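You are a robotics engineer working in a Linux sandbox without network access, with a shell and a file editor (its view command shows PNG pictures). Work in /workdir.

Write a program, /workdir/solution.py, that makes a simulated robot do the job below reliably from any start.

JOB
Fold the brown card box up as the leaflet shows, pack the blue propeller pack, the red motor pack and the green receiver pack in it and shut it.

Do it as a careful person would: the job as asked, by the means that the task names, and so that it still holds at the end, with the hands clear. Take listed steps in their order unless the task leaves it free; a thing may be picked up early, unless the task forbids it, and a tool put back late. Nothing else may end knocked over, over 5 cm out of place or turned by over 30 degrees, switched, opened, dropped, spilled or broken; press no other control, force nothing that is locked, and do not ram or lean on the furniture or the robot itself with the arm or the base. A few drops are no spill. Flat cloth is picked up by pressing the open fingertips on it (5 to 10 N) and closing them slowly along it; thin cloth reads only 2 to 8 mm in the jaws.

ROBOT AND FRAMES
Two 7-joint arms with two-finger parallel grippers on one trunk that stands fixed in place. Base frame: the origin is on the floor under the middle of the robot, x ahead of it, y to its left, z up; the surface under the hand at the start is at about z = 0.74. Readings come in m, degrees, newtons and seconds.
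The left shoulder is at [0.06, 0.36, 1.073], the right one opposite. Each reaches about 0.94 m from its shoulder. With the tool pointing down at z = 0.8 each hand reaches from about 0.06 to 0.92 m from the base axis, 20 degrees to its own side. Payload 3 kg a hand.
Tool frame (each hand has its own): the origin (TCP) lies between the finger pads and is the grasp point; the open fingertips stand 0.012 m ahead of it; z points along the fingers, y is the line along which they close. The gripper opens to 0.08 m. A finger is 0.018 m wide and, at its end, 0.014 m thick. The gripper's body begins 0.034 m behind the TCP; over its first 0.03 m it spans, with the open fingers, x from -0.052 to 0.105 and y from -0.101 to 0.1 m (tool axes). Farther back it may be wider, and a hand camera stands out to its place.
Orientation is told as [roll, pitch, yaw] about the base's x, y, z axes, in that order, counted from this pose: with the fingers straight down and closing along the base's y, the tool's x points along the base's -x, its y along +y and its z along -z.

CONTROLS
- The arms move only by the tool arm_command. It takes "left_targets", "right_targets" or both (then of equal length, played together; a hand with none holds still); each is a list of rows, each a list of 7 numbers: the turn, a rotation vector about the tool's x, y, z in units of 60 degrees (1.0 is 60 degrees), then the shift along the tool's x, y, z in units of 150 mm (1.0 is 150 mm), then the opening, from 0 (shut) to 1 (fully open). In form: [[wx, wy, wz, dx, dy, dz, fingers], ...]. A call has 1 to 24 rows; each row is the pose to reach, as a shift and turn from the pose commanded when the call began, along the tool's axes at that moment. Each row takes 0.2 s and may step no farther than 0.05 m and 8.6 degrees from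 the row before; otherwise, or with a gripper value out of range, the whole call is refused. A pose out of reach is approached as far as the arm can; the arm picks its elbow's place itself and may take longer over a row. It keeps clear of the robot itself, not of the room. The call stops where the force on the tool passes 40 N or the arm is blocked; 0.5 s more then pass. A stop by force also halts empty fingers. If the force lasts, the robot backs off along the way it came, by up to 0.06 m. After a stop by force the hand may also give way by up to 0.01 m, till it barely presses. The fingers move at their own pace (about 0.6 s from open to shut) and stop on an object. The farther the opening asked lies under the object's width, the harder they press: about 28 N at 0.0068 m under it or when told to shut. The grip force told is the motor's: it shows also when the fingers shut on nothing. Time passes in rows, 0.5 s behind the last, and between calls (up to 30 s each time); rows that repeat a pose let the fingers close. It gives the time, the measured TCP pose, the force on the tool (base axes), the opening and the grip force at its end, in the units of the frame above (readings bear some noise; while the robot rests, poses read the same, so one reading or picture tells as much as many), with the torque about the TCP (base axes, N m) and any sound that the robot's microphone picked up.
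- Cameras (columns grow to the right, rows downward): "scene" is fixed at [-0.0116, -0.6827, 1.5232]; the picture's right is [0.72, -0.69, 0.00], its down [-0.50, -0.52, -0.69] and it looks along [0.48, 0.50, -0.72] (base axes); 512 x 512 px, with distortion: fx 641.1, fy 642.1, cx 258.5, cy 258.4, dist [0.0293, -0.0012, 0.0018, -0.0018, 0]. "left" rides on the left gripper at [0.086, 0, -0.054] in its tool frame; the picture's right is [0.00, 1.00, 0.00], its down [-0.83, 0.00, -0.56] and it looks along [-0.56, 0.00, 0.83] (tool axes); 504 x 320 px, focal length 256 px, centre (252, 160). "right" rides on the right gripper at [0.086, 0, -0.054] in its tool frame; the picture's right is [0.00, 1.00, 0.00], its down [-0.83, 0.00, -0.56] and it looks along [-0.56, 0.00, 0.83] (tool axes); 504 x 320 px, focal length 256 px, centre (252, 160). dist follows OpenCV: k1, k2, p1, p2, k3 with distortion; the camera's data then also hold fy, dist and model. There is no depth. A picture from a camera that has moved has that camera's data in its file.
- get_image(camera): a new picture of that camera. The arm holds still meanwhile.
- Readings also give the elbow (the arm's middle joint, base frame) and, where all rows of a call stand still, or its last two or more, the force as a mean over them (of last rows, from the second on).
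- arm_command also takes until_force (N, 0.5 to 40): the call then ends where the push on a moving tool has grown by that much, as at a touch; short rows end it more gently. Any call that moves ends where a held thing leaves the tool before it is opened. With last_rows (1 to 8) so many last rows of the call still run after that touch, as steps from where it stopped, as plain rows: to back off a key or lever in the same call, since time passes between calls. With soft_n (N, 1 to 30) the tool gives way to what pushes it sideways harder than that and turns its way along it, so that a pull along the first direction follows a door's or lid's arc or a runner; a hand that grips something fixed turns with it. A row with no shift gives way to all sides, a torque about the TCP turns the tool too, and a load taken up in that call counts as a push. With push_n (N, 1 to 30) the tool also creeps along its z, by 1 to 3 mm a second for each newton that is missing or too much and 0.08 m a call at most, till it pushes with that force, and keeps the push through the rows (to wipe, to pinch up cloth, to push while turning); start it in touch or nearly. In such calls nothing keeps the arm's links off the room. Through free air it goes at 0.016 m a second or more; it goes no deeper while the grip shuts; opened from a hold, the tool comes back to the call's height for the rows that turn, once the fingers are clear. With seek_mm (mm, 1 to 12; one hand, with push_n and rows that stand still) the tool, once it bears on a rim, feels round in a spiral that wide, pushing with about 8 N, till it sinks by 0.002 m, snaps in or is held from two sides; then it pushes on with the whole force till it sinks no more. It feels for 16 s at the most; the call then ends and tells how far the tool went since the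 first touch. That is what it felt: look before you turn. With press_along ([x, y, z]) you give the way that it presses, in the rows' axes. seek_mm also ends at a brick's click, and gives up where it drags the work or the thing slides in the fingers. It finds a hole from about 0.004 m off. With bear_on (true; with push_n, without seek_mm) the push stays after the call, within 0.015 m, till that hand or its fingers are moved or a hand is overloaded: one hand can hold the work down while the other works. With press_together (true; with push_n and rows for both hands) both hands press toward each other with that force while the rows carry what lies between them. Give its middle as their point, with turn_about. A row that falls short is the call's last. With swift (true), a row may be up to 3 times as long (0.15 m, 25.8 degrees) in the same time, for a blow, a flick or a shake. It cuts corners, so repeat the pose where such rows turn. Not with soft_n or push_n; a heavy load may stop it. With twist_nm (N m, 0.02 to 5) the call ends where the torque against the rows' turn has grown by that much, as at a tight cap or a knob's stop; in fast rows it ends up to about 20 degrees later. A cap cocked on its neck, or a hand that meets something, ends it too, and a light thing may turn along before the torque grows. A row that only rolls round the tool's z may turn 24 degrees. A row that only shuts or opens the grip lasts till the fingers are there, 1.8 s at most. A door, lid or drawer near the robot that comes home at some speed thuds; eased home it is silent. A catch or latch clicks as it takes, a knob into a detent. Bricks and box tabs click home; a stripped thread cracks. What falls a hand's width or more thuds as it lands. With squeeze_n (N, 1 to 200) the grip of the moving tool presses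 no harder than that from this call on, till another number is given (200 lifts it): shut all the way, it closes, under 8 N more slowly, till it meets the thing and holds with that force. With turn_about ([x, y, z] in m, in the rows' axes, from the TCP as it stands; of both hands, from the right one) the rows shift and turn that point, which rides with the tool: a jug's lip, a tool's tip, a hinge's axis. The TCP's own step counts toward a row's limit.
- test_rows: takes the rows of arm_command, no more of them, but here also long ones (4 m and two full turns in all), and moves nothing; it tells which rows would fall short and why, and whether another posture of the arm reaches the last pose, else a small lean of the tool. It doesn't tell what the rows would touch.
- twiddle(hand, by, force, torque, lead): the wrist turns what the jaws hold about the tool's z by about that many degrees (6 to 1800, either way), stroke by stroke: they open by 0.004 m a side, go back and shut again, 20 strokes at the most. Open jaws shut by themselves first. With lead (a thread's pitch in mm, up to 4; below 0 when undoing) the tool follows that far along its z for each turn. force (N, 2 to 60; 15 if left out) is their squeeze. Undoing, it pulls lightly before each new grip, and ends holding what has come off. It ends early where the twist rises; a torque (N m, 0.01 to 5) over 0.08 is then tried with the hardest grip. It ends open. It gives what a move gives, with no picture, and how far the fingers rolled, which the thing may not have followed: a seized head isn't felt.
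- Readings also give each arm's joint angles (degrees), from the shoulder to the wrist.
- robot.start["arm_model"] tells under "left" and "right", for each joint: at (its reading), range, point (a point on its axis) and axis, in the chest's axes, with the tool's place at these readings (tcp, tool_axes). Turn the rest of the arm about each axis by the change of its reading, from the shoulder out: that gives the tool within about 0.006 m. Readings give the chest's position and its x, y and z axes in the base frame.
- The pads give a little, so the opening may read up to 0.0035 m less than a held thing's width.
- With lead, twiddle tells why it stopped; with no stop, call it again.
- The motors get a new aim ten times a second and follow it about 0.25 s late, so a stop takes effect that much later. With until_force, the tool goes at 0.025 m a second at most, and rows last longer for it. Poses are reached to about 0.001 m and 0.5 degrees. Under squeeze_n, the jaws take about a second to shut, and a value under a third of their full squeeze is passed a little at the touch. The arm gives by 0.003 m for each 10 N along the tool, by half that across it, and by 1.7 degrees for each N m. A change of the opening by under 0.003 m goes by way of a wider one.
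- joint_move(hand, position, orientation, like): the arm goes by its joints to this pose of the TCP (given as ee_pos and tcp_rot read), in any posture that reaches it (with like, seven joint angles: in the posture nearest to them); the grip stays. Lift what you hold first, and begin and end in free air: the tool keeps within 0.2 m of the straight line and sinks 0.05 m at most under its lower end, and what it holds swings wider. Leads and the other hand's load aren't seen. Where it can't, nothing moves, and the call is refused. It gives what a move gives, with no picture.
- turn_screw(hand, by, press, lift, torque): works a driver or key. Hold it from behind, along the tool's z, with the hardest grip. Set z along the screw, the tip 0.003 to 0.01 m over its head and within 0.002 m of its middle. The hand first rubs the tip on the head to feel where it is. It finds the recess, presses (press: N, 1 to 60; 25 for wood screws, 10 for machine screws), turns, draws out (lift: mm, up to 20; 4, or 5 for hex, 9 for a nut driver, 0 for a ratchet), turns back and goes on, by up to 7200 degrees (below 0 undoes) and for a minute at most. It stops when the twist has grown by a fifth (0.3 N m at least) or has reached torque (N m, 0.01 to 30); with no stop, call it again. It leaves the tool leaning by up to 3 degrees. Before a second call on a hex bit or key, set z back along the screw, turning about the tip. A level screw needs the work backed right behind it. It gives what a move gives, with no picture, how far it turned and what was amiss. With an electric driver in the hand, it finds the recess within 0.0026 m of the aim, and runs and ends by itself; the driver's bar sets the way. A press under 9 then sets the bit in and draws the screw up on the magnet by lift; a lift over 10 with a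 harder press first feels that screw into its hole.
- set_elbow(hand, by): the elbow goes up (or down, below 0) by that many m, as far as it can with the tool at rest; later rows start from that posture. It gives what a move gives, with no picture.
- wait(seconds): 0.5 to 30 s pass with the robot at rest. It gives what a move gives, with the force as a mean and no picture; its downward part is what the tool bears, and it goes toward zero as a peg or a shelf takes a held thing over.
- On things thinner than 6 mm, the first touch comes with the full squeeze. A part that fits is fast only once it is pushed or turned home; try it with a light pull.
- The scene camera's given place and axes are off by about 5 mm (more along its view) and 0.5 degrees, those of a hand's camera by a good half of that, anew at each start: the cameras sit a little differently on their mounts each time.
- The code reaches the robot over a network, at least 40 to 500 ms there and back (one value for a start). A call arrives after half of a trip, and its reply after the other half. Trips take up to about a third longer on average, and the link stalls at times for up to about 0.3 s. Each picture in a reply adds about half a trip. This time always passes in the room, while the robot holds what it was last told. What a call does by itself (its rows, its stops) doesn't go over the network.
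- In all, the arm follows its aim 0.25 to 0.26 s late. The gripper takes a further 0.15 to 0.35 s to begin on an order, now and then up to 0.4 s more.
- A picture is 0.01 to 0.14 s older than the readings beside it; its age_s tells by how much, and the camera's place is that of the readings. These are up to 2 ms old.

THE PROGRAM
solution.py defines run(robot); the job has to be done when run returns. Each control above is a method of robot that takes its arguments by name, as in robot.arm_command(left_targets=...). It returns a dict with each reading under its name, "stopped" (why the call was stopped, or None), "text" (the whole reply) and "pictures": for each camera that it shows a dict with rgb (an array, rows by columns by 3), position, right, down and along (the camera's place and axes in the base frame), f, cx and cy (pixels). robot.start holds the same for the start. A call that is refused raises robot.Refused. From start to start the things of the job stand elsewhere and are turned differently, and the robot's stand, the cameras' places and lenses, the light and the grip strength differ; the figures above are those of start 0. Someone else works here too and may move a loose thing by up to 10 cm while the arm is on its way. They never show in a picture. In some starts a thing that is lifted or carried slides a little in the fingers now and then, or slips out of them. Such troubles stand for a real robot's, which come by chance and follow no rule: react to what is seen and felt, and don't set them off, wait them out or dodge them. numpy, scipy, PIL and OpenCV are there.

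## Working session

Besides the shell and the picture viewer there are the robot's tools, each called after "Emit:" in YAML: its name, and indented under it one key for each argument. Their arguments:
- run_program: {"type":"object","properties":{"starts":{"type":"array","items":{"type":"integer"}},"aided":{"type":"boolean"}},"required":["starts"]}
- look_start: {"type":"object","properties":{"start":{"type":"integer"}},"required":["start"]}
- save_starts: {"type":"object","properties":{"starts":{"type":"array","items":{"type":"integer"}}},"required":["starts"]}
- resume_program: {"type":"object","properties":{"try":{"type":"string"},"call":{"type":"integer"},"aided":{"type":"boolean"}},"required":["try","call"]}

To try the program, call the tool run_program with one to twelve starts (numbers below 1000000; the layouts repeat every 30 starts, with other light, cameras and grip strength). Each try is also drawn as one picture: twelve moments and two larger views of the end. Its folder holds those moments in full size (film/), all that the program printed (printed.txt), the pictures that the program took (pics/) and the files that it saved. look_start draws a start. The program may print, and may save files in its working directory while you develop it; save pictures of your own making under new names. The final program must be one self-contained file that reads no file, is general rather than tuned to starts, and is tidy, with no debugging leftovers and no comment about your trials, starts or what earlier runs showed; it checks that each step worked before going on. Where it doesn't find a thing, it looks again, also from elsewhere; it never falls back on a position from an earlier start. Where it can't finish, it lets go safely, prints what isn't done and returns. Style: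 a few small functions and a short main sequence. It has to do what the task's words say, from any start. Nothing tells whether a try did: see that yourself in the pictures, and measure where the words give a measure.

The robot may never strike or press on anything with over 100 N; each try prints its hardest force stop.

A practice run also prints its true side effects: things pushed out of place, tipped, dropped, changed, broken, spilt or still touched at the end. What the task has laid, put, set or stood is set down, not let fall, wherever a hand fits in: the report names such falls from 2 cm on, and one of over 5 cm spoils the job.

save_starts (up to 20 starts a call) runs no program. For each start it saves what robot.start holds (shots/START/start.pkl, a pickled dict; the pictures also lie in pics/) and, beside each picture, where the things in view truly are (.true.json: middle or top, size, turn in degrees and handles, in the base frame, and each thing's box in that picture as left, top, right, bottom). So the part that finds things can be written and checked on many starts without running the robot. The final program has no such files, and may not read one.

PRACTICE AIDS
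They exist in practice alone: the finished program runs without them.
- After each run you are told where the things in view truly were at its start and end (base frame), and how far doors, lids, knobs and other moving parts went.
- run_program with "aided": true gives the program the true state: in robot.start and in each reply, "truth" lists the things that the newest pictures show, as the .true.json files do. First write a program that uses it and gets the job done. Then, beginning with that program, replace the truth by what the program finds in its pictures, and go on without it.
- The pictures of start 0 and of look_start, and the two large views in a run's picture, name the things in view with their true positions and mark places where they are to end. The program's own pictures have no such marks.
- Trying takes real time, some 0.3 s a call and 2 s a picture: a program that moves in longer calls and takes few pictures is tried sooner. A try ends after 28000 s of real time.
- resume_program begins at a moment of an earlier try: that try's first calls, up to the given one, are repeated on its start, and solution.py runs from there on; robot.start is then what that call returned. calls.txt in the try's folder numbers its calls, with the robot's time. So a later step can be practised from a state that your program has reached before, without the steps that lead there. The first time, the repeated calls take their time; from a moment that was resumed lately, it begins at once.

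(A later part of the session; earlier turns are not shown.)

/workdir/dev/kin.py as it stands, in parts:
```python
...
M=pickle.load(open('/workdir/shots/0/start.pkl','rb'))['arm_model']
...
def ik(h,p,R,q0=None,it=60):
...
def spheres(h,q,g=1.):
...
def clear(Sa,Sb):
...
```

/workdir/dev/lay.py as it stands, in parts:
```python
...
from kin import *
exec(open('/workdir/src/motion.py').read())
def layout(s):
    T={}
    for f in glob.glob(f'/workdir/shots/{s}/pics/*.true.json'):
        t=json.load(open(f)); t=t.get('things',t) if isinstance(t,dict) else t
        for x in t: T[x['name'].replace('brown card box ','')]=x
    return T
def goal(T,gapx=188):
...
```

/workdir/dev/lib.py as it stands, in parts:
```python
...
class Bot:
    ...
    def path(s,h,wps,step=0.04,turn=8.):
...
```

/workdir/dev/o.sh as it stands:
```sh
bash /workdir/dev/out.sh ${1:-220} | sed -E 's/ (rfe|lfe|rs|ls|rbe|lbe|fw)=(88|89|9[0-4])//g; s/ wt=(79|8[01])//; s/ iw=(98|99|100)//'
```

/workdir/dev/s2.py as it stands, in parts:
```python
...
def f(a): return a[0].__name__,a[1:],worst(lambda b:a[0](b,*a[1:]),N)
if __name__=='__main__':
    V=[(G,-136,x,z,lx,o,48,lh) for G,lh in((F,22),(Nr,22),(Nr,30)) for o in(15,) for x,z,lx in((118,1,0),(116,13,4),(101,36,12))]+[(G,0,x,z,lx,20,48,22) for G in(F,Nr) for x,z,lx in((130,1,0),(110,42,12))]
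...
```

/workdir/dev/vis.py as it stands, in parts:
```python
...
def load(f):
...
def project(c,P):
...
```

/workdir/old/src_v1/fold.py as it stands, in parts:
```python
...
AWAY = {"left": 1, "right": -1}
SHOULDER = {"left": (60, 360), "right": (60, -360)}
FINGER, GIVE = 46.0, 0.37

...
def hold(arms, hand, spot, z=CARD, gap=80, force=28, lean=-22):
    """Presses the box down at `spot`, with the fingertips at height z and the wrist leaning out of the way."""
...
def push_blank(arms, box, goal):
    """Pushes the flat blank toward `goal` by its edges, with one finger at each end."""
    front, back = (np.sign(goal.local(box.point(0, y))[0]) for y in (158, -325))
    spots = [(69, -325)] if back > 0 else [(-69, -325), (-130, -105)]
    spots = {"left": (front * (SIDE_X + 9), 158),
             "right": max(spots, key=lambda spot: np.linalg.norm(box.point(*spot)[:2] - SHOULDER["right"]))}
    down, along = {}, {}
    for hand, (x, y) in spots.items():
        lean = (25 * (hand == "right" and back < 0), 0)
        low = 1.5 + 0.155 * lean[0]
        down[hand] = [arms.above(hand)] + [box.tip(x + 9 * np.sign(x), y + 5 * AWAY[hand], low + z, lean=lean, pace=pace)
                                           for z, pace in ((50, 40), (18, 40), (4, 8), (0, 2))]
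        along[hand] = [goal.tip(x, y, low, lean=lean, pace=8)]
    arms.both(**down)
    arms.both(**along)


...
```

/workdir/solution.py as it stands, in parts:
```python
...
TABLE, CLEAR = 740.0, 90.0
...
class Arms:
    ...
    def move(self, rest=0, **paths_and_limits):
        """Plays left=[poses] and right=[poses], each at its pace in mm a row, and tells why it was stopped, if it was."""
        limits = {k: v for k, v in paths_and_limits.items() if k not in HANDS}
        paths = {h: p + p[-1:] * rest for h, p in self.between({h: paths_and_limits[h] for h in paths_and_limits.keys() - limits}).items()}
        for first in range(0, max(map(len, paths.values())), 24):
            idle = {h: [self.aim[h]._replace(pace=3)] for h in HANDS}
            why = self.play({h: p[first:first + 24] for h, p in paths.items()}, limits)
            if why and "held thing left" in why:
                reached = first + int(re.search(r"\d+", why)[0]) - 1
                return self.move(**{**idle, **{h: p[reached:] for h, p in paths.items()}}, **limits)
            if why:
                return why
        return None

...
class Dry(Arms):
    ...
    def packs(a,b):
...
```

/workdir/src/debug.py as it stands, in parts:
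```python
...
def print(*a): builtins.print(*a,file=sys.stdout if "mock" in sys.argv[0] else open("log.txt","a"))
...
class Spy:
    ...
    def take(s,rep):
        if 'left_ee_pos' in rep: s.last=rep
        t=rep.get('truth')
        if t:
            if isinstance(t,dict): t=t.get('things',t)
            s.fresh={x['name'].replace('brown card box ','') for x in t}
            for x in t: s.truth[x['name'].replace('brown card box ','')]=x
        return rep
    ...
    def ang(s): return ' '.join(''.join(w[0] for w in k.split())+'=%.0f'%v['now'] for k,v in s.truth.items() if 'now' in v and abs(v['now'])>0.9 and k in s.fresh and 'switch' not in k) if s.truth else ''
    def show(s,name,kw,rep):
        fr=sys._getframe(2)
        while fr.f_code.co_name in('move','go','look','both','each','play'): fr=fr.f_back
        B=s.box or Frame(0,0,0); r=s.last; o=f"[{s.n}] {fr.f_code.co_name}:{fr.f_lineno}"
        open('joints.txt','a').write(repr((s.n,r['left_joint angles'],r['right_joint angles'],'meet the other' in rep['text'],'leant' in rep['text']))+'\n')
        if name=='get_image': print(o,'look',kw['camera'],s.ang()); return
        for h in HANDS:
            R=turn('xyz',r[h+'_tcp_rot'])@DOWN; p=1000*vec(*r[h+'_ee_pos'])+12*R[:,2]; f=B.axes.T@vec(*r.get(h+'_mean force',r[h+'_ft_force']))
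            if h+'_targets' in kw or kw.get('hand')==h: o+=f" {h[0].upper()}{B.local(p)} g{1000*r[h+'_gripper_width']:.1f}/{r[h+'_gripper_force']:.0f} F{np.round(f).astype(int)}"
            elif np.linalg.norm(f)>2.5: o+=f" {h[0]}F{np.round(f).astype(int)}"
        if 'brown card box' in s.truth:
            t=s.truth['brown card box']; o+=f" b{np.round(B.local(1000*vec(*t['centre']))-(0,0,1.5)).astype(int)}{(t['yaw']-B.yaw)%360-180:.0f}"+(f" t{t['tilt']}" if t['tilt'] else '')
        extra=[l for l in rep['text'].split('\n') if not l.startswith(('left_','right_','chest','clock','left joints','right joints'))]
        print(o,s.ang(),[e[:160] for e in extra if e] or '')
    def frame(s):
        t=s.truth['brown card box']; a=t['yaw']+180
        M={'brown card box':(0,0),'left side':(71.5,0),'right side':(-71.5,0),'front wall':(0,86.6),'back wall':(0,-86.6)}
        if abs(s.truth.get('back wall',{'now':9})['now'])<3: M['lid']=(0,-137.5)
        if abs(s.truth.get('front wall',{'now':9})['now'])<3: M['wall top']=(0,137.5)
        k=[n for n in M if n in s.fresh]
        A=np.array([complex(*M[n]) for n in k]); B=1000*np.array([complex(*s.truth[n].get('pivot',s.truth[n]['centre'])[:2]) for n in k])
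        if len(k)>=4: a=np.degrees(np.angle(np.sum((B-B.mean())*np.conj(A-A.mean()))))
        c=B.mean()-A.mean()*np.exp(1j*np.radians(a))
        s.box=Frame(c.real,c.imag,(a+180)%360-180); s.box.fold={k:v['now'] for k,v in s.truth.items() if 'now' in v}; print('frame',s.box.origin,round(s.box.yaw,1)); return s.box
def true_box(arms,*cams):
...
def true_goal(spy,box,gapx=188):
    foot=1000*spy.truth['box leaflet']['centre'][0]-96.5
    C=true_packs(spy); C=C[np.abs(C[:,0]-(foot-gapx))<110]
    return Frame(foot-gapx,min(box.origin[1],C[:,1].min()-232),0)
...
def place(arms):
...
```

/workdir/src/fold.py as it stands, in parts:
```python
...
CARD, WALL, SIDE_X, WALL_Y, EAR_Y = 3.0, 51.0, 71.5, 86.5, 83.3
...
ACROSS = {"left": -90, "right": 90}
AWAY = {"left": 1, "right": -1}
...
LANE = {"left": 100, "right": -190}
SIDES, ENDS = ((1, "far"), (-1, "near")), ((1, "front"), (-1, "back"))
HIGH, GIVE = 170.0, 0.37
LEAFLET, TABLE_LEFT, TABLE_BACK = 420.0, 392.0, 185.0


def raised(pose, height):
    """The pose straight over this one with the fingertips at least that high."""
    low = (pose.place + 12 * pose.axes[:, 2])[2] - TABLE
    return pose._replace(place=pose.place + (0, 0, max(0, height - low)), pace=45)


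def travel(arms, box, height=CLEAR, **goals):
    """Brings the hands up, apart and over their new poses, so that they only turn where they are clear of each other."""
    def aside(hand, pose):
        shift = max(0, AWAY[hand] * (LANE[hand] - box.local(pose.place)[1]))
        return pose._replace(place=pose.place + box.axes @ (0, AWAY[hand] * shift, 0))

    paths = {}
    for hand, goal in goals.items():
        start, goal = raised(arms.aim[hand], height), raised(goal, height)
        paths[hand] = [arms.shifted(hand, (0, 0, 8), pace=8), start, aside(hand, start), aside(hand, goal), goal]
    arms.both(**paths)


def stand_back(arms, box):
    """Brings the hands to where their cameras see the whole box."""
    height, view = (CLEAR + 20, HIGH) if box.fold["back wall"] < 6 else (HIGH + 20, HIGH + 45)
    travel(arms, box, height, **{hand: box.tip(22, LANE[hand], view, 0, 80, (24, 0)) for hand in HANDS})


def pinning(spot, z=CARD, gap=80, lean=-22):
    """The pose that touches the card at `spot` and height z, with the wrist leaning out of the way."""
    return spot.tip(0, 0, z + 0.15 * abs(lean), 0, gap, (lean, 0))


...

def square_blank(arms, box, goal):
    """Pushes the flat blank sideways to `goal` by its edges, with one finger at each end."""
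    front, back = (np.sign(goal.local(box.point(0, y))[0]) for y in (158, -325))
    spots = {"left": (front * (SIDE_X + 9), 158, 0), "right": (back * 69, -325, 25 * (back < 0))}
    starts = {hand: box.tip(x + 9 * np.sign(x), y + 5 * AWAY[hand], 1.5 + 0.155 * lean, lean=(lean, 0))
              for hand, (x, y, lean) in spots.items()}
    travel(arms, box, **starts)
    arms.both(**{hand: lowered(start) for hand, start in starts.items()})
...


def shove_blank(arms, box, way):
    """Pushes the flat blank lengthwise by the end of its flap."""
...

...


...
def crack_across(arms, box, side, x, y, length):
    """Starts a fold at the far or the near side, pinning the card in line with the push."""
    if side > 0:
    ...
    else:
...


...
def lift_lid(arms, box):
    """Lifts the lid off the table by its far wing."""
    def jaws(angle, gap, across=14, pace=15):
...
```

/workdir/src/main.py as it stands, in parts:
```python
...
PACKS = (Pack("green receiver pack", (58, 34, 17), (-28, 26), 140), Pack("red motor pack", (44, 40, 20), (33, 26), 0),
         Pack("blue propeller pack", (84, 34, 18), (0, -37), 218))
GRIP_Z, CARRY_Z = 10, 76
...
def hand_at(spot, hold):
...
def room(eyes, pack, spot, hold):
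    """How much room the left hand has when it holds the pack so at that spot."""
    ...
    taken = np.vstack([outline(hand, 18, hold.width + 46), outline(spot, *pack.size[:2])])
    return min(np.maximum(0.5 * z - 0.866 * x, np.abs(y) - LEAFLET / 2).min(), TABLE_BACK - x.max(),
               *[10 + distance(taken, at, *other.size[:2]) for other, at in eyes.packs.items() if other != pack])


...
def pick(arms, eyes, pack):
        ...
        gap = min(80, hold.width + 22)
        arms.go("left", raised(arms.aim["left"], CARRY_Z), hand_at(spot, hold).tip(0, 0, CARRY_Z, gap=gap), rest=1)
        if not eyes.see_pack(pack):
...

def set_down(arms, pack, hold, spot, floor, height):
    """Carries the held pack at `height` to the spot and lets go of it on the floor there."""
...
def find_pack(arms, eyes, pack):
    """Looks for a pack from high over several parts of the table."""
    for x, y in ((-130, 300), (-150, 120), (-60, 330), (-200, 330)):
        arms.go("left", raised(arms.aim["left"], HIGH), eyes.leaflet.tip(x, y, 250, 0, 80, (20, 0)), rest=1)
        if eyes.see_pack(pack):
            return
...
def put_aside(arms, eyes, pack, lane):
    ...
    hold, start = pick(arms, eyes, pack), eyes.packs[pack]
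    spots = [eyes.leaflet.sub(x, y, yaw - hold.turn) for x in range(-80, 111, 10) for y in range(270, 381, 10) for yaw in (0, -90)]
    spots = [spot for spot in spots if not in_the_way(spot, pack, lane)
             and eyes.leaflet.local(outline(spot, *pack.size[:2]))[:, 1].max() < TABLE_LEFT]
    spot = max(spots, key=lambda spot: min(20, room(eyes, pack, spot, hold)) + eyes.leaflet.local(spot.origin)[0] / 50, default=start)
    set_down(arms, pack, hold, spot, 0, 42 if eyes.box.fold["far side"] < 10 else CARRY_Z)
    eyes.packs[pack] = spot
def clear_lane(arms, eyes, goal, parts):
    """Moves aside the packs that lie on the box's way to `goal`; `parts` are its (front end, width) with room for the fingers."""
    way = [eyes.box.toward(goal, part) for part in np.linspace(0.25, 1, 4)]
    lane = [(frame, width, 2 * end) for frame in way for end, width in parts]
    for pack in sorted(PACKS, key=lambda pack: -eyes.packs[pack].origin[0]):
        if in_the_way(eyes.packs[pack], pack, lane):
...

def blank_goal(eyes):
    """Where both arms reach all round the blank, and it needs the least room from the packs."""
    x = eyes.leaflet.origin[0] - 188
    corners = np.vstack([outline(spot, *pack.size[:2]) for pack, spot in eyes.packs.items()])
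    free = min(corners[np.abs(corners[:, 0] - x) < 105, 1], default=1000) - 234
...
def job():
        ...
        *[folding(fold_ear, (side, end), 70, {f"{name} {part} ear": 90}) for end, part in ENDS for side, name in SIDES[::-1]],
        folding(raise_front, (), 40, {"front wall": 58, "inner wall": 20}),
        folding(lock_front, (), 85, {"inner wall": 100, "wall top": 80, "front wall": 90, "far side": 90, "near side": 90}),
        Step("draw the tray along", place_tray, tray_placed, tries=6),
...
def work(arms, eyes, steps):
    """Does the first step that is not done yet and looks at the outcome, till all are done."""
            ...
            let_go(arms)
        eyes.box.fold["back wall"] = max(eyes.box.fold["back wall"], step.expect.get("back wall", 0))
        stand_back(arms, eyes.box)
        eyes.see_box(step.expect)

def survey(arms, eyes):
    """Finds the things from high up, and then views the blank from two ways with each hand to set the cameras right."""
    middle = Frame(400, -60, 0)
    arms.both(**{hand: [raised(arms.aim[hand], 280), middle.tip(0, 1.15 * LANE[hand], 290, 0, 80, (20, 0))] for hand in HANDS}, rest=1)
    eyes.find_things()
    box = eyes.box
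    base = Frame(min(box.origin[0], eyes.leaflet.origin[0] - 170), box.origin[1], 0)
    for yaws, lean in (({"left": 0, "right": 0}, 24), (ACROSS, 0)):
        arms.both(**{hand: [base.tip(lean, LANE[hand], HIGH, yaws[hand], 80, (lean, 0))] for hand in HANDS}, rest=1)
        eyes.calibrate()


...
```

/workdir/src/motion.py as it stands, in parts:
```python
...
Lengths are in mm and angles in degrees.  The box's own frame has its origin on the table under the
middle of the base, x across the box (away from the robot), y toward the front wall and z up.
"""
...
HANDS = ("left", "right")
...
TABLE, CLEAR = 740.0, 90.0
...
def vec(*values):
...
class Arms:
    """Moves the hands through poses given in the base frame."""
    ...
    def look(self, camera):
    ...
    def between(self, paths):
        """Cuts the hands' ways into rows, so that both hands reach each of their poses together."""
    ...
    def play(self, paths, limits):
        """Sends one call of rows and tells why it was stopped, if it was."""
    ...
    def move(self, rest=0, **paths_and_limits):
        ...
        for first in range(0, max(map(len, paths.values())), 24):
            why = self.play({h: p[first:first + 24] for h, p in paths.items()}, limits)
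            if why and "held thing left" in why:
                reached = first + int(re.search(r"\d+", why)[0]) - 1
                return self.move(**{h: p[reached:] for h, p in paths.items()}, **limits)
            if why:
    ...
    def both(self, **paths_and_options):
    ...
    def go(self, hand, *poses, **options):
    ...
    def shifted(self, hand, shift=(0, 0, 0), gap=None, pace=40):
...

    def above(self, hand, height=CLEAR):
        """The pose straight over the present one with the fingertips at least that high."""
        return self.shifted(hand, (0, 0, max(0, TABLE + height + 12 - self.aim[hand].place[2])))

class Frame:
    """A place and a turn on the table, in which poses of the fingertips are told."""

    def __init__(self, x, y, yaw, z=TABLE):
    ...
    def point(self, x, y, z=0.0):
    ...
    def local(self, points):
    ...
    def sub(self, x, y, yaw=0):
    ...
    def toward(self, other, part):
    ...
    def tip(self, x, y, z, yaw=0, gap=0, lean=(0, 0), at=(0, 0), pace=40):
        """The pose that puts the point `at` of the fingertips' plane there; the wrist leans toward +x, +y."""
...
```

```bash
cd /workdir; python3 - <<'E'
s=open('/workdir/src/motion.py').read()
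s=s.replace('''            why = self.play({h: p[first''','''            idle = {h: [self.aim[h]._replace(pace=3)] for h in HANDS}
            why = self.play({h: p[first''').replace('''**{h: p[reached:] for h, p in paths.items()}''','''**{**idle, **{h: p[reached:] for h, p in paths.items()}}''')
open('/workdir/src/motion.py','w').write(s)
s=open('/workdir/src/debug.py').read()
s=s[:s.index("        s.box=Frame(c.real")]+'''        s.box=Frame(c.real,c.imag,(a+180)%360-180); return s.box
    def fold(s): return {rename(k):v['now'] for k,v in s.truth.items() if 'now' in v and k in s.fresh and 'switch' not in k}
def rename(k): return k.replace('left','far').replace('right','near').replace('lid wing','wing').replace('lid flap','flap')
'''
s=s.replace("if name=='get_image': print(o,'look',kw['camera'],s.ang()); return","""if name=='get_image':
            print(o,'look',kw['camera'],s.ang()); import json
            open('views.jsonl','a').write(json.dumps(dict(n=s.n,cam=kw['camera'],truth=rep.get('truth'),tag=getattr(s,'tag',None),hands={k:r[k] for k in r if k.endswith(('ee_pos','tcp_rot','gripper_width'))}))+'\\n'); return""")
s=s.replace("('move','go','look','both','each','play')","('move','go','look','both','each','play','<lambda>','<dictcomp>','<listcomp>')")
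open('/workdir/src/debug.py','w').write(s)
E
cat > src/aided.py <<'E'
NAMES=['far side','near side','far front ear','near front ear','far back ear','near back ear','front wall','wall top','inner wall','back wall','lid','far wing','near wing','flap']
class Eyes:
    def __init__(s,arms): s.arms=arms; s.spy=arms.robot; s.fold=dict.fromkeys(NAMES,0.); s.packs={}
    def take(s):
        T=s.spy.truth
        for p in PACKS:
            if p.name in T and (p.name in s.spy.fresh or p not in s.packs): s.packs[p]=Frame(*1000*vec(*T[p.name]['centre'][:2]),T[p.name]['yaw'])
    def find_things(s):
        s.see_box({},tag='high'); t=s.spy.truth['box leaflet']['centre']; s.leaflet=Frame(1000*t[0]-96.5,1000*t[1],0)
    def calibrate(s): s.see_box({},tag='cal')
    def see_box(s,expect,cameras=HANDS,tag='box'):
        s.fold.update(expect); s.spy.tag=(tag,expect); fresh=set()
        for c in cameras: s.arms.look(c); s.fold.update(s.spy.fold()); s.take(); fresh|=s.spy.fresh
        s.spy.fresh=fresh; s.box=s.spy.frame(); s.box.fold=s.fold; print('frame',s.box.origin,round(s.box.yaw,1),{p.name[0]:s.box.local(f.origin)[:2].round() for p,f in s.packs.items()})
    def see_pack(s,pack):
        s.spy.tag=('pack',pack.name); s.arms.look('left'); s.take(); return pack.name in s.spy.fresh
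_run=run
def run(robot): _run(Spy(robot))
E
cat > mk.sh <<'E'
#!/bin/bash
cd /workdir/src; cat motion.py fold.py main.py debug.py "$@" > ../solution.py; python3 -m py_compile ../solution.py && echo built
E
cat > dev/mock.py <<'E'
"""kinematic dry run of the whole job: python3 dev/mock.py [layouts]"""
import sys,json,glob,pickle,os
sys.path[:0]=['/workdir/dev']
from kin import *
from multiprocessing import Pool
src=''.join(open('/workdir/src/'+f).read() for f in('motion.py','fold.py','main.py')); exec(compile(src,'sol','exec'))
NAMES=['far side','near side','far front ear','near front ear','far back ear','near back ear','front wall','wall top','inner wall','back wall','lid','far wing','near wing','flap']
def layout(s):
    T={}
    for f in glob.glob(f'/workdir/shots/{s}/pics/*.true.json'):
        t=json.load(open(f)); t=t.get('things',t) if isinstance(t,dict) else t
        for x in t: T[x['name'].replace('brown card box ','')]=x
    return T
class Any:
    def __matmul__(s,o): return np.array([26.,26,26])
    def __getitem__(s,o): return 28.
def holds_it(*a): return True
KIN='-k' in sys.argv
class Mock(Arms):
    clicks=property(lambda s:2,lambda s,v:None)
    def __init__(s,n):
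        st=pickle.load(open(f'/workdir/shots/{n}/start.pkl','rb')); s.reading=st; s.truth=layout(n); s.robot=s
        s.aim={h:Arms.pose(s,h) for h in HANDS}; s.q={h:np.array(st[h+'_joint angles']) for h in HANDS}; s.log={}; s.rows=0; s.calls=0
        s.S={h:spheres(h,s.q[h]) for h in HANDS}; s.notes=[]
        s.leaf=vec(*s.truth['box leaflet']['centre']); s.foot=1000*s.leaf[0]-96.5
    def pose(s,h): return s.aim[h]
    def force(s,h): return Any()
    def move(s,rest=0,**kw):
        fr=sys._getframe(1); names=[]
        while fr:
            if fr.f_code.co_filename=='sol' and fr.f_code.co_name not in('go','both','work','<lambda>','move'): names.append(fr.f_code.co_name)
            fr=fr.f_back
        tag='/'.join(names[::-1][:2])
        P=s.between({h:p for h,p in kw.items() if h in HANDS}); n=max(map(len,P.values())); s.rows+=n+rest; s.calls+=(n+rest+23)//24
        last={h:s.aim[h] for h in P}
        for i in range(n*KIN):
            cur={h:p[min(i,len(p)-1)] for h,p in P.items()}
            if i<n-1 and all(np.linalg.norm(cur[h].place-last[h].place)<35 and np.abs(cur[h].axes-last[h].axes).max()<0.2 for h in P): continue
            last=cur; m=s.log.setdefault(tag,{})
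            def note(k,v,w=''):
                if v<m.get(k,(1e9,))[0]: m[k]=(round(v),w)
            for h,p in cur.items():
                s.q[h],e=ik(h,p.place/1000,p.axes,s.q[h],it=12); s.S[h]=spheres(h,s.q[h],p.gap/80)
                lo,hi=np.array(M[h]['range']).T; mg=np.minimum(s.q[h]-lo,hi-s.q[h]); mg[3]=min(mg[3],(s.q[h][3]-25)/2)
                note('joint',mg.min() if e<0.002 else -1000*e,f'{h[0]}{mg.argmin()+1}')
                C=np.array([x[1] for x in s.S[h]]); r=np.array([x[2] for x in s.S[h]])
                d=np.maximum((s.foot/1000-C[:,0])*0.866+(C[:,2]-0.74)*0.5,np.maximum(np.abs(C[:,1]-s.leaf[1])-0.21,C[:,2]-1.005))-r
                note('leaf',1000*d.min(),h[0]+s.S[h][d.argmin()][0])
                d=np.maximum(s.leaf[0]-0.04-C[:,0],np.abs(C[:,2]-1.24)-0.05)-r; note('shelf',1000*d.min(),h[0]+s.S[h][d.argmin()][0])
                pz=min((p.place+p.axes@v)[2]-740 for v in((105,20,-38),(105,-20,-38),(30,101,-34),(-30,101,-34),(30,-101,-34),(-30,-101,-34))); note('table',pz,h[0])
            c=clear(s.S['left'],s.S['right']); note('arms',c[0],c[1]+'-'+c[2])
        s.aim.update({h:p[-1] for h,p in P.items()})
class Eyes:
    def __init__(s,a):
        s.a=a; T=a.truth; t=T['brown card box']; s.fold=dict.fromkeys(NAMES,0.); s.set(Frame(*1000*vec(*t['centre'][:2]),t['yaw']%360-180))
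        s.leaflet=Frame(a.foot,1000*a.leaf[1],0); s.packs={p:Frame(*1000*vec(*T[p.name]['centre'][:2]),T[p.name]['yaw']) for p in PACKS}
    def set(s,b): s.box=b; b.fold=s.fold
    def find_things(s): pass
    def calibrate(s): pass
    def see_box(s,expect,c=0): s.fold.update(expect)
    def see_pack(s,p): return True
def wrap(name,after):
    f=globals()[name]
    def g(*a): r=f(*a); after(*a); return r
    globals()[name]=g
E=None
wrap('square_blank',lambda a,b,g:(E.set(g),a.notes.append(f'square{g.origin[:2].round()}')))
wrap('slide',lambda a,b,g:(E.set(g),a.notes.append(f'slide{g.origin[:2].round()}')))
wrap('shove_blank',lambda a,b,w:(E.set(b.sub(0,w)),a.notes.append(f'shove{w:.0f}')))
wrap('set_down',lambda a,p,h,s,f,z:a.notes.append(f'{p.name[0]}{h.shift:.0f}/{h.turn} room{room(E,p,E.packs[p],h):.0f}'+('' if f else f'->{E.leaflet.local(s.origin)[:2].round()}{s.yaw} room{room(E,p,s,h):.0f}')))
def one(n):
    global E
    a=Mock(n); E=Eyes(a)
    try: survey(a,E); work(a,E,job())
    except Trouble as t: a.notes.append('TROUBLE '+str(t))
    return n,a.log,a.rows,a.calls,a.notes
if __name__=='__main__':
    N=[int(x) for x in sys.argv[1:] if x!='-k'] or range(30)
    with Pool(2) as p: out=p.map(one,N)
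    for o in out: print(o[0],o[2],' '.join(o[4]))
    for tag in dict.fromkeys(t for o in out for t in o[1]):
        line=tag.ljust(30)
        for k,lim in(('arms',20),('joint',3),('leaf',10),('shelf',20),('table',4)):
            v=sorted((o[1][tag][k][0],o[0],o[1][tag][k][1]) for o in out if tag in o[1]); bad=[x[1] for x in v if x[0]<lim]
            if bad: line+=f" {k} {v[0][0]}@{v[0][1]}:{v[0][2]} BAD{bad[:8]}{len(bad)}"
        if 'BAD' in line: print(line)
E
python3 dev/mock.py
```

```text
0 2114 square[ 414. -162.] slide[414. -91.] g0/0 room19 r0/180 room40 b0/0 room167
1 2275 b-21/0 room11->[110. 340.]0 room28 g0/0 room72->[-10. 270.]-90 room21 square[ 414. -218.] shove68 slide[414. -91.] g0/0 room21 r-11/180 room19 b0/0 room23
2 2208 b0/180 room44->[110. 340.]-180 room23 r0/0 room85->[ 10. 360.]0 room20 square[414. -20.] g0/90 room15 r0/0 room46 b0/180 room23
3 2188 r0/0 room60->[110. 340.]0 room23 square[ 464. -171.] slide[ 464. -100.] g0/180 room70 r0/0 room23 b0/0 room164
4 2087 square[ 464. -180.] slide[ 464. -100.] g0/180 room30 r0/180 room64 b0/0 room128
5 2145 r0/0 room36->[110. 340.]0 room23 square[ 414. -140.] slide[414. -91.] g0/0 room68 r0/0 room23 b0/0 room144
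6 2212 b0/180 room48->[110. 340.]-180 room23 r0/180 room77->[ 10. 360.]-270 room24 square[464. -20.] g0/90 room13 r0/180 room25 b0/180 room23
7 2267 r0/0 room44->[110. 340.]0 room23 b0/0 room133->[ 60. 290.]-90 room20 square[ 358. -147.] shove57 slide[358.  15.] g0/180 room18 r0/0 room21 b0/0 room23
8 2073 square[ 414. -104.] g0/180 room44 r0/90 room30 b0/180 room170
9 2157 r0/180 room84->[110. 340.]-180 room23 square[ 464. -188.] slide[ 464. -100.] g0/0 room68 r0/180 room23 b0/180 room65
10 2221 b0/0 room104->[-50. 320.]-90 room22 square[ 350. -208.] shove118 slide[350.  15.] g0/0 room19 r0/90 room19 b0/0 room57
11 2135 b0/180 room36->[110. 340.]-180 room23 square[464. -20.] g0/0 room43 r0/0 room113 b0/180 room23
12 2281 g0/0 room44->[110. 370.]0 room23 r0/0 room107->[ 30. 270.]-90 room20 square[ 364. -151.] shove61 slide[364.  15.] g0/0 room23 r0/0 room20 b0/0 room22
13 2325 g0/180 room33->[110. 340.]-180 room23 r0/0 room29->[ 60. 290.]-90 room21 b0/180 room185->[ 20. 340.]-180 room21 square[ 364. -158.] shove68 slide[364.  15.] g0/180 room21 r0/0 room21 b0/180 room28
14 2128 square[ 464. -212.] shove32 slide[ 464. -100.] g0/180 room25 r0/0 room52 b0/0 room120
15 2353 g0/0 room26->[110. 340.]0 room23 b0/0 room38->[ 50. 290.]-90 room24 r0/180 room151->[ 10. 370.]-180 room24 square[ 364. -247.] shove157 slide[364.  15.] g0/0 room23 r0/180 room24 b0/0 room28
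16 2261 g0/0 room28->[110. 340.]0 room23 b0/0 room100->[ 20. 350.]0 room21 square[ 366. -127.] shove37 slide[366.  15.] g0/0 room23 r11/180 room12 b0/0 room38
17 2098 square[ 464. -154.] slide[ 464. -100.] g0/0 room27 r0/0 room21 b0/0 room131
18 2194 r0/180 room47->[110. 340.]-180 room23 square[ 364. -115.] shove25 slide[364.  15.] g0/0 room79 r0/180 room23 b0/0 room38
19 2097 square[ 514. -137.] slide[514. -70.] g0/180 room44 r0/-90 room51 b0/0 room118
20 2068 square[464. -66.] g0/180 room35 r0/0 room38 b0/0 room168
21 2217 b0/180 room42->[110. 340.]-180 room23 r0/0 room101->[ 10. 360.]-90 room25 square[514. -87.] slide[514. -70.] g0/90 room20 r0/0 room25 b0/180 room23
22 2102 square[ 466. -156.] slide[466. -99.] g0/180 room19 r0/0 room76 b0/180 room141
23 2157 r0/90 room31->[110. 340.]-90 room23 square[364. -66.] slide[364.  15.] g0/180 room60 r0/90 room23 b0/180 room129
24 2232 r0/0 room28->[110. 340.]0 room23 b0/180 room129->[ 60. 290.]-270 room21 square[ 464. -171.] slide[ 464. -100.] g0/0 room87 r0/0 room21 b0/180 room23
25 2169 b0/0 room65->[110. 340.]0 room23 square[ 464. -179.] slide[ 464. -100.] g0/0 room83 r0/0 room26 b0/0 room23
26 2134 square[ 414. -206.] shove56 slide[414. -91.] g0/0 room121 r0/-90 room33 b0/0 room89
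27 2262 r0/180 room87->[110. 340.]-180 room23 b0/0 room167->[ 30. 340.]0 room21 square[ 414. -251.] shove101 slide[414. -91.] g0/90 room16 r0/180 room23 b0/0 room28
28 2191 g0/180 room47->[110. 340.]-180 room23 r0/180 room44->[ 60. 290.]-270 room21 square[ 466. -112.] g0/180 room21 r0/180 room23 b0/0 room127
29 2333 g0/0 room60->[110. 340.]0 room23 r0/90 room24->[ 60. 290.]-180 room23 b0/0 room162->[ 20. 360.]0 room20 square[ 416. -207.] shove56 slide[416. -91.] g0/0 room23 r0/90 room23 b0/0 room48
```

```bash
cd /workdir; python3 - <<'E'
import sys; sys.path[:0]=['dev']
from vis import *; from lay import L
T=[]
for s in range(30):
    if 'light switch' in L[s] and len(T)<3:
        c=load(f'shots/{s}/pics/000_scene.png'); t=L[s]['box leaflet']['centre']; im=c['rgb'].copy(); foot=t[0]-0.0965
        for y in (0.2,0.3,0.4):
            uv,_=project(c,np.array([[foot+0.056,t[1]+y,1.22],[foot+0.19,t[1]+y,1.22]])); cv2.line(im,tuple(uv[0].astype(int)),tuple(uv[1].astype(int)),(255,0,0),1)
        T.append(im); print(s,{k:(np.array(v['centre'])-(foot,t[1],0)).round(3).tolist() for k,v in L[s].items() if 'carton' in k or 'switch' in k})
Image.fromarray(np.hstack(T)).save('/tmp/a.png')
E
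```

```text
1 {'light switch': [0.184, 0.38, 1.15], 'bearing carton': [0.131, 0.208, 1.243], 'label carton': [0.131, -0.055, 1.249], 'lens carton': [0.131, 0.029, 1.247], 'skid carton': [0.131, 0.117, 1.255], 'lamp strip carton': [0.131, -0.147, 1.262]}
23 {'light switch': [0.184, 0.38, 1.15]}
```

View /tmp/a.png

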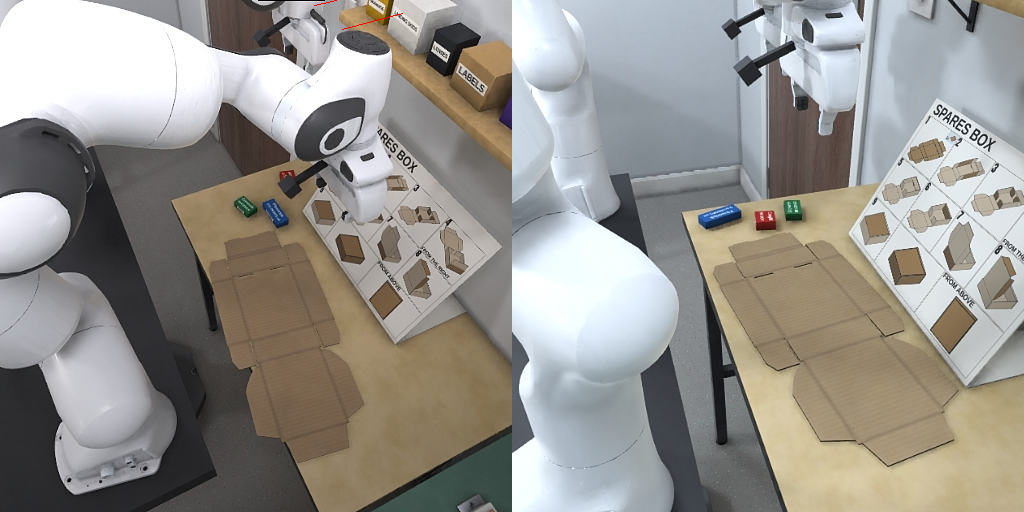

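```bash
cd /workdir; python3 - <<'E'
s=open('/workdir/src/main.py').read()
s=s.replace("[eyes.leaflet.sub(x, y, yaw - hold.turn) for x in range(-80, 111, 10) for y in range(270, 381, 10) for yaw in (0, -90)]","[eyes.leaflet.sub(x, y, -90 - hold.turn) for x in range(50, -121, -10) for y in range(280, 381, 10)]")
s=s.replace("min(20, room(eyes, pack, spot, hold)) + eyes.leaflet.local(spot.origin)[0] / 50, default","min(15, room(eyes, pack, spot, hold)), default")
s=s.replace('''    way = [eyes.box.toward(goal, part) for part in np.linspace(0.25, 1, 4)]
    lane = [(frame, width, 2 * end) for frame in way for end, width in parts]
''','''    way = ((eyes.box.toward(goal, 0.5), 22), (goal, 0))
    lane = [(frame, width - 2 * less, 2 * (end - less)) for frame, less in way for end, width in parts]
''')
open('/workdir/src/main.py','w').write(s)
E
python3 dev/mock.py | cut -c1-250; time python3 dev/mock.py -k 1 2 9 10 13 15 19 21 23 27 | grep BAD
```

```text
0 2114 square[ 414. -162.] slide[414. -91.] g0/0 room19 r0/180 room40 b0/0 room167
1 2266 b-21/0 room11->[-50. 280.]-90 room15 g0/0 room33->[-50. 360.]-90 room19 square[ 414. -218.] shove68 slide[414. -91.] g0/0 room19 r0/180 room21 b0/0 room40
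2 2096 square[414. -37.] g0/90 room15 r0/0 room34 b0/180 room128
3 2185 r0/0 room60->[ 50. 280.]-90 room18 square[ 464. -171.] slide[ 464. -100.] g0/180 room70 r0/0 room18 b0/0 room164
4 2087 square[ 464. -180.] slide[ 464. -100.] g0/180 room30 r0/180 room64 b0/0 room128
5 2086 square[ 414. -140.] slide[414. -91.] g0/0 room23 r0/0 room53 b0/0 room144
6 2151 b0/180 room48->[-30. 340.]-270 room18 square[464. -30.] g0/90 room20 r0/180 room59 b0/180 room78
7 2274 r0/0 room44->[ 50. 280.]-90 room18 b0/0 room133->[-20. 280.]-90 room11 square[ 358. -147.] shove57 slide[358.  15.] g0/180 room9 r0/0 room18 b0/0 room40
8 2073 square[ 414. -104.] g0/180 room44 r0/90 room30 b0/180 room170
9 2158 r0/180 room84->[ 50. 280.]-270 room18 square[ 464. -188.] slide[ 464. -100.] g0/0 room68 r0/180 room18 b0/180 room65
10 2221 b0/0 room104->[-40. 340.]-90 room16 square[ 350. -208.] shove118 slide[350.  15.] g0/0 room19 r0/90 room19 b0/0 room77
11 2066 square[464. -24.] g0/0 room43 r0/0 room45 b0/180 room175
12 2278 g0/0 room44->[ 30. 280.]-90 room17 r0/0 room107->[-40. 310.]-90 room20 square[ 364. -151.] shove61 slide[364.  15.] g0/0 room17 r0/0 room23 b0/0 room22
13 2281 r0/0 room29->[ 50. 290.]-90 room19 b0/180 room148->[  0. 330.]-270 room17 square[ 364. -158.] shove68 slide[364.  15.] g0/180 room-2 r11/0 room10 b0/180 room68
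14 2128 square[ 464. -212.] shove32 slide[ 464. -100.] g0/180 room25 r0/0 room52 b0/0 room120
15 2355 g0/0 room26->[ 50. 280.]-90 room18 b0/0 room38->[ 10. 330.]-90 room16 r0/180 room151->[-60. 360.]-270 room20 square[ 364. -247.] shove157 slide[364.  15.] g0/0 room9 r0/180 room20 b0/0 room68
16 2262 g0/0 room28->[ 50. 340.]-90 room20 b0/0 room100->[-20. 300.]-90 room16 square[ 366. -127.] shove37 slide[366.  15.] g0/0 room20 r11/180 room12 b0/0 room60
17 2098 square[ 464. -154.] slide[ 464. -100.] g0/0 room27 r0/0 room21 b0/0 room131
18 2187 r0/180 room47->[-30. 280.]-270 room16 square[ 364. -115.] shove25 slide[364.  15.] g0/0 room52 r0/-90 room24 b0/0 room38
19 2097 square[ 514. -137.] slide[514. -70.] g0/180 room44 r0/-90 room51 b0/0 room118
20 2068 square[464. -66.] g0/180 room35 r0/0 room38 b0/0 room168
21 2097 square[ 514. -112.] slide[514. -70.] g0/90 room20 r0/0 room68 b0/180 room124
22 2102 square[ 466. -156.] slide[466. -99.] g0/180 room19 r0/0 room76 b0/180 room141
23 2106 square[364. -81.] slide[364.  15.] g0/180 room19 r0/0 room31 b0/180 room131
24 2226 r0/0 room28->[ 50. 280.]-90 room18 b0/180 room129->[  0. 320.]-270 room19 square[ 464. -171.] slide[ 464. -100.] g0/0 room27 r11/0 room7 b0/180 room58
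25 2164 b0/0 room65->[ 50. 330.]-90 room20 square[ 464. -179.] slide[ 464. -100.] g0/0 room83 r-11/0 room8 b0/0 room33
26 2134 square[ 414. -206.] shove56 slide[414. -91.] g0/0 room121 r0/-90 room33 b0/0 room89
27 2273 r0/180 room87->[ 50. 320.]-270 room23 b0/0 room167->[-30. 340.]-90 room18 square[ 414. -251.] shove101 slide[414. -91.] g0/90 room8 r0/180 room30 b0/0 room78
28 2090 square[ 466. -166.] slide[466. -98.] g0/180 room47 r0/180 room44 b0/0 room127
29 2334 g0/0 room60->[ 50. 280.]-90 room18 r0/90 room24->[ 50. 340.]-180 room21 b0/0 room162->[-20. 280.]-90 room23 square[ 416. -207.] shove56 slide[416. -91.] g0/0 room18 r0/180 room28 b0/0 room40
survey                         shelf -82@15:ll6 BAD[15, 13, 1, 10, 27]5
stand_back/travel              joint -17@10:l4 BAD[10, 13, 15, 23]4 shelf -2@27:ll7 BAD[27, 9, 13, 15, 10]5
place_blank/square_blank       joint -72@2:r4 BAD[2]1 leaf 8@2:lhand BAD[2]1 shelf 16@27:rl7 BAD[27, 10]2
start_side/crack_across        arms 15@19:l7-l5 BAD[19, 21]2 joint -9@2:l7 BAD[2, 10, 23, 13, 15]5
fold_ear/pin_end               joint 2@10:r4 BAD[10]1
raise_front/crack              joint 1@10:r4 BAD[10]1
lock_front/travel              joint 2@10:r4 BAD[10]1
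lock_front                     arms 14@1:l6-l6 BAD[1, 10, 13, 15, 23, 27, 9, 2]8
start_wing/crack_across        arms 2@19:l7-l5 BAD[19, 21, 9, 10, 13, 15, 23]7 joint 0@10:l4 BAD[10, 13, 15, 23]4
fold_wing/crease               joint 2@10:r4 BAD[10]1
lift_lid                       arms 9@10:l5-l7 BAD[10, 13, 15, 23]4
raise_back                     arms 11@1:l6-hand BAD[1, 27, 2, 9, 10, 13, 15, 23]8
stow/pick                      joint -3@23:l4 BAD[23]1 shelf 13@9:ll7 BAD[9, 13, 15, 27, 10, 2, 21]7
stow/set_down                  joint -3@23:l4 BAD[23]1
shut/swing_lid                 joint 2@10:r4 BAD[10]1
shut/tuck_flap                 arms 12@1:hand-plug BAD[1, 2, 9, 10, 13, 15, 19, 21]10
real	0m55.552s
user	1m35.674s
sys	0m0.157s
```

```bash
cd /workdir; python3 - <<'E'
s=open('/workdir/src/fold.py').read()
s=s.replace('''        shift = max(0, AWAY[hand] * (LANE[hand] - box.local(pose.place)[1]))
        return pose._replace(place=pose.place + box.axes @ (0, AWAY[hand] * shift, 0))
''','''        x, y, z = box.local(pose.place)
        return pose._replace(place=box.point(np.clip(x, -20, 80), AWAY[hand] * max(AWAY[hand] * y, abs(LANE[hand])), z))
''')
s=s.replace('''    spots = {"left": (front * (SIDE_X + 9), 158, 0), "right": (back * 69, -325, 25 * (back < 0))}
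''','''    choices = [(69, -325, 0)] if back > 0 else [(-69, -325, 25), (-130, -105, 25)]
    spots = {"left": (front * (SIDE_X + 9), 158, 0),
             "right": max(choices, key=lambda spot: np.linalg.norm(box.point(*spot[:2])[:2] - RIGHT_SHOULDER))}
''')
s=s.replace('''HIGH, GIVE = 170.0, 0.37
''','''HIGH, GIVE, RIGHT_SHOULDER = 170.0, 0.37, (60, -360)
''')
s=s.replace('''def raised(pose, height):
    """The pose straight over this one with the fingertips at least that high."""
    low = (pose.place + 12 * pose.axes[:, 2])[2] - TABLE
    return pose._replace(place=pose.place + (0, 0, max(0, height - low)), pace=45)
''','''def level(pose, height):
    """The pose straight over or under this one with the fingertips at that height."""
    return pose._replace(place=pose.place + (0, 0, TABLE + height - pose.place[2] - 12 * pose.axes[2, 2]), pace=45)


def raised(pose, height):
    return max(pose._replace(pace=45), level(pose, height), key=lambda choice: choice.place[2])
''')
open('/workdir/src/fold.py','w').write(s)
s=open('/workdir/src/motion.py').read()
i=s.index("\n    def above("); j=s.index("\n\nclass Frame"); s=s[:i]+s[j:]
open('/workdir/src/motion.py','w').write(s)
s=open('/workdir/src/main.py').read()
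s=s.replace('''arms.go("left", raised(arms.aim["left"], CARRY_Z), hand_at(spot''','''arms.go("left", level(arms.aim["left"], CARRY_Z), hand_at(spot''')
s=s.replace('''    for x, y in ((-130, 300), (-150, 120), (-60, 330), (-200, 330)):
        arms.go("left", raised(arms.aim["left"], HIGH), eyes.leaflet.tip(x, y, 250, 0, 80, (20, 0)), rest=1)
''','''    for y, lean in ((300, 10), (300, 24), (150, 20)):
        arms.go("left", eyes.leaflet.tip(-160, y, CARRY_Z + 20, 0, 80), eyes.leaflet.tip(-160, y, 240, 0, 80, (lean, 0)), rest=1)
''')
s=s.replace('''    arms.both(**{hand: [raised(arms.aim[hand], 280), middle.tip(0, 1.15 * LANE[hand], 290, 0, 80, (20, 0))] for hand in HANDS}, rest=1)
''','''    arms.both(**{hand: [arms.shifted(hand, (420 - arms.aim[hand].place[0], 0, 0)), middle.tip(0, 1.15 * LANE[hand], 290, 0, 80, (20, 0))]
                 for hand in HANDS}, rest=1)
''')
open('/workdir/src/main.py','w').write(s)
s=open('/workdir/dev/mock.py').read()
s=s.replace("f'{h[0]}{mg.argmin()+1}')","f'{h[0]}{mg.argmin()+1}{p.place.round()}')").replace("it=12","it=25").replace("np.maximum(s.leaf[0]-0.04-C[:,0],np.abs(C[:,2]-1.24)-0.05)-r","np.maximum(np.maximum(s.leaf[0]-0.04-C[:,0],C[:,1]-s.leaf[1]-0.31),np.abs(C[:,2]-1.24)-0.05)-r")
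open('/workdir/dev/mock.py','w').write(s)
E
time python3 dev/mock.py -k | grep BAD
```

```text
survey                         joint 1@7:r4[ 358. -337.  922.] BAD[7, 18, 12]3 shelf 14@1:ll7 BAD[1]1
place_blank/square_blank       leaf -16@3:lhand BAD[3, 24, 2]3 shelf 15@24:ll7 BAD[24, 27, 29, 10]4
stand_back/travel              joint 0@10:r4[ 350. -280.  862.] BAD[10, 7, 18, 12, 13, 15]6 leaf 0@3:lhand BAD[3]1 shelf 0@3:ll7 BAD[3, 27, 24, 29, 10, 25]6
start_side/crack_across        arms 15@19:l7-l5 BAD[19, 21]2 joint 0@2:l7[375. -12. 748.] BAD[2]1
fold_ear/pin_end               joint 2@10:r4[ 355. -335.  853.] BAD[10]1
raise_front/crack              joint 1@10:r4[ 350. -280.  842.] BAD[10, 7]2
lock_front/travel              joint 2@10:r4[ 350. -280.  861.] BAD[10]1
lock_front                     arms 14@0:l6-l6 BAD[0, 1, 5, 7, 8, 10, 12, 13]24
start_wing/crack_across        arms 2@19:l7-l5 BAD[19, 21, 6, 11, 3, 4, 7, 9]22
fold_wing/crease               joint 2@10:r4[ 350. -319.  841.] BAD[10]1
lift_lid                       arms 9@7:l5-l7 BAD[7, 10, 12, 13, 15, 16, 18, 23]8
raise_back                     arms 11@0:l6-hand BAD[0, 1, 5, 6, 8, 11, 26, 27]28
stow/pick                      joint -3@23:l4[322. 223. 828.] BAD[23]1 leaf 4@24:lplug BAD[24, 0]2
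stow/set_down                  joint -3@23:l4[322. 223. 828.] BAD[23]1
shut/swing_lid                 joint 2@10:r4[ 358. -282.  939.] BAD[10]1
shut/tuck_flap                 arms 12@0:hand-plug BAD[0, 1, 2, 3, 4, 5, 6, 7]30
real	2m11.764s
user	4m4.744s
sys	0m0.173s
```

```bash
cd /workdir; python3 - <<'E'
s=open('/workdir/src/fold.py').read()
i=s.index("def stand_back("); j=s.index("def pinning("); s=s[:i]+s[j:]
s=s.replace('''(front * (SIDE_X + 9), 158, 0),''','''(front * (SIDE_X + 9), 158, -22 * (front > 0)),''').replace("1.5 + 0.155 * lean","1.5 + 0.155 * abs(lean)")
s=s.replace("HIGH, GIVE, RIGHT_SHOULDER = 170.0, 0.37, (60, -360)",'SHOULDER = {"left": (60, 360), "right": (60, -360)}\nHIGH, GIVE = 170.0, 0.37').replace("RIGHT_SHOULDER",'SHOULDER["right"]')
open('/workdir/src/fold.py','w').write(s)
s=open('/workdir/src/main.py').read()
s=s.replace('''TABLE_BACK - x.max(),
''','''TABLE_BACK - x.max(),
               np.linalg.norm(pose.place[:2] - SHOULDER["left"]) - 295,
''')
s=s.replace('''def blank_goal(eyes):''','''def work_line(eyes):
    """The box's place brought onto the line, in front of the leaflet, along which the hands have room all round it."""
    return Frame(eyes.leaflet.origin[0] - 188, eyes.box.origin[1], 0)


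def stand_back(arms, eyes, lid_up):
    """Brings the hands to where their cameras see the whole box."""
    line, (height, view) = work_line(eyes), (HIGH + 20, HIGH + 45) if lid_up else (CLEAR, HIGH)
    travel(arms, line, height, **{hand: line.tip(22, LANE[hand], view, 0, 80, (24, 0)) for hand in HANDS})


def blank_goal(eyes):''')
s=s.replace("    x = eyes.leaflet.origin[0] - 188\n","    x = work_line(eyes).origin[0]\n")
s=s.replace('''        eyes.box.fold["back wall"] = max(eyes.box.fold["back wall"], step.expect.get("back wall", 0))
        stand_back(arms, eyes.box)
''','''        stand_back(arms, eyes, max(eyes.box.fold["back wall"], step.expect.get("back wall", 0)) > 6)
''')
s=s.replace('''    box = eyes.box
    base = Frame(min(box.origin[0], eyes.leaflet.origin[0] - 170), box.origin[1], 0)
    for yaws, lean in (({"left": 0, "right": 0}, 24), (ACROSS, 0)):
        arms.both(**{hand: [base.tip(lean, LANE[hand], HIGH, yaws[hand], 80, (lean, 0))] for hand in HANDS}, rest=1)
        eyes.calibrate()
''','''    arms.both(**{hand: [work_line(eyes).tip(25, LANE[hand], HIGH - 30, ACROSS[hand], 80)] for hand in HANDS}, rest=1)
    eyes.calibrate()
    stand_back(arms, eyes, False)
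    eyes.calibrate()
''')
s=s.replace("Frame(400, -60, 0)","Frame(390, -60, 0)")
open('/workdir/src/main.py','w').write(s)
s=open('/workdir/src/fold.py').read()
s=s.replace("    arms.both(**paths)\n","    arms.both(**paths)\n")
open('/workdir/src/fold.py','w').write(s)
E
python3 dev/mock.py -k 2 3 7 10 23 24| grep BAD; ./mk.sh aided.py
```

```text
place_blank/square_blank       joint -43@23:l7[441.  77. 756.] BAD[23]1 leaf 5@3:lhand BAD[3]1
stand_back/travel              joint 1@10:r4[ 350. -280.  842.] BAD[10, 7]2
start_side/crack_across        joint 0@2:l7[375. -12. 748.] BAD[2]1
fold_ear/pin_end               joint 2@10:r4[ 355. -335.  853.] BAD[10]1
raise_front/crack              joint 1@10:r4[ 350. -280.  842.] BAD[10, 7]2
lock_front/travel              joint 2@10:r4[ 350. -280.  861.] BAD[10]1
lock_front                     arms 14@7:l6-l6 BAD[7, 10, 23, 3, 24]5
start_wing/crack_across        arms 17@3:l7-l5 BAD[3, 7, 10, 23, 24]5
fold_wing/crease               joint 2@10:r4[ 350. -319.  841.] BAD[10]1
lift_lid                       arms 9@7:l5-l7 BAD[7, 10, 23]3
raise_back                     arms 12@2:l6-hand BAD[2, 3, 24, 7, 10, 23]6
stow/pick                      joint 2@23:l4[342. 229. 828.] BAD[23]1 leaf 4@24:lplug BAD[24]1
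stow/set_down                  joint 2@23:l4[342. 229. 828.] BAD[23]1
shut/swing_lid                 joint 2@10:r4[ 358. -282.  939.] BAD[10]1
shut/tuck_flap                 arms 12@2:hand-plug BAD[2, 3, 7, 10, 23, 24]6
built
```

```bash
cd /workdir; python3 - <<'E'
import sys; sys.path[:0]=['dev']
from lay import *
print(M['left']['range'])
q=None
for lean in (24,10,0,-10,-15,-22,-30):
    p=Frame(441,77,6).tip(0,0,5,lean=(lean,0)); q,e=ik('left',p.place/1000,p.axes,q); print(lean,q.round(),round(e,4))
E
```

```text
[[-164.0, 164.0], [-99.0, 99.0], [-164.0, 164.0], [6.0, 174.0], [-164.0, 164.0], [-33.0, 179.0], [-209.0, 119.0]]
24 [ 17.  33.  15. 125.   9.  43.  29.] 0.0
10 [ 24.  28.  11. 134.   3.  25.  37.] 0.0
0 [ 33.  27.   3. 140.  -5.  14.  46.] 0.0
-10 [ 53.  28. -15. 144.  -9.   2.  55.] 0.0001
-15 [ 66.  31. -23. 145.   3.  -3.  50.] 0.0001
-22 [ 77.  35. -29. 147.  18. -10.  43.] 0.0001
-30 [ 85.  41. -30. 147.  31. -17.  38.] 0.0001
```

```bash
cd /workdir; python3 - <<'E'
s=open('/workdir/src/fold.py').read()
s=s.replace('''-22 * (front > 0)),''','''-24 * (goal.local(box.point(0, 158))[0] > 40)),''')
open('/workdir/src/fold.py','w').write(s)
E
python3 dev/mock.py -k 2 3 6 23 24 25 26| grep square_bl; ./mk.sh aided.py
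```

```text
place_blank/square_blank       leaf 7@3:lhand BAD[3]1
built
```

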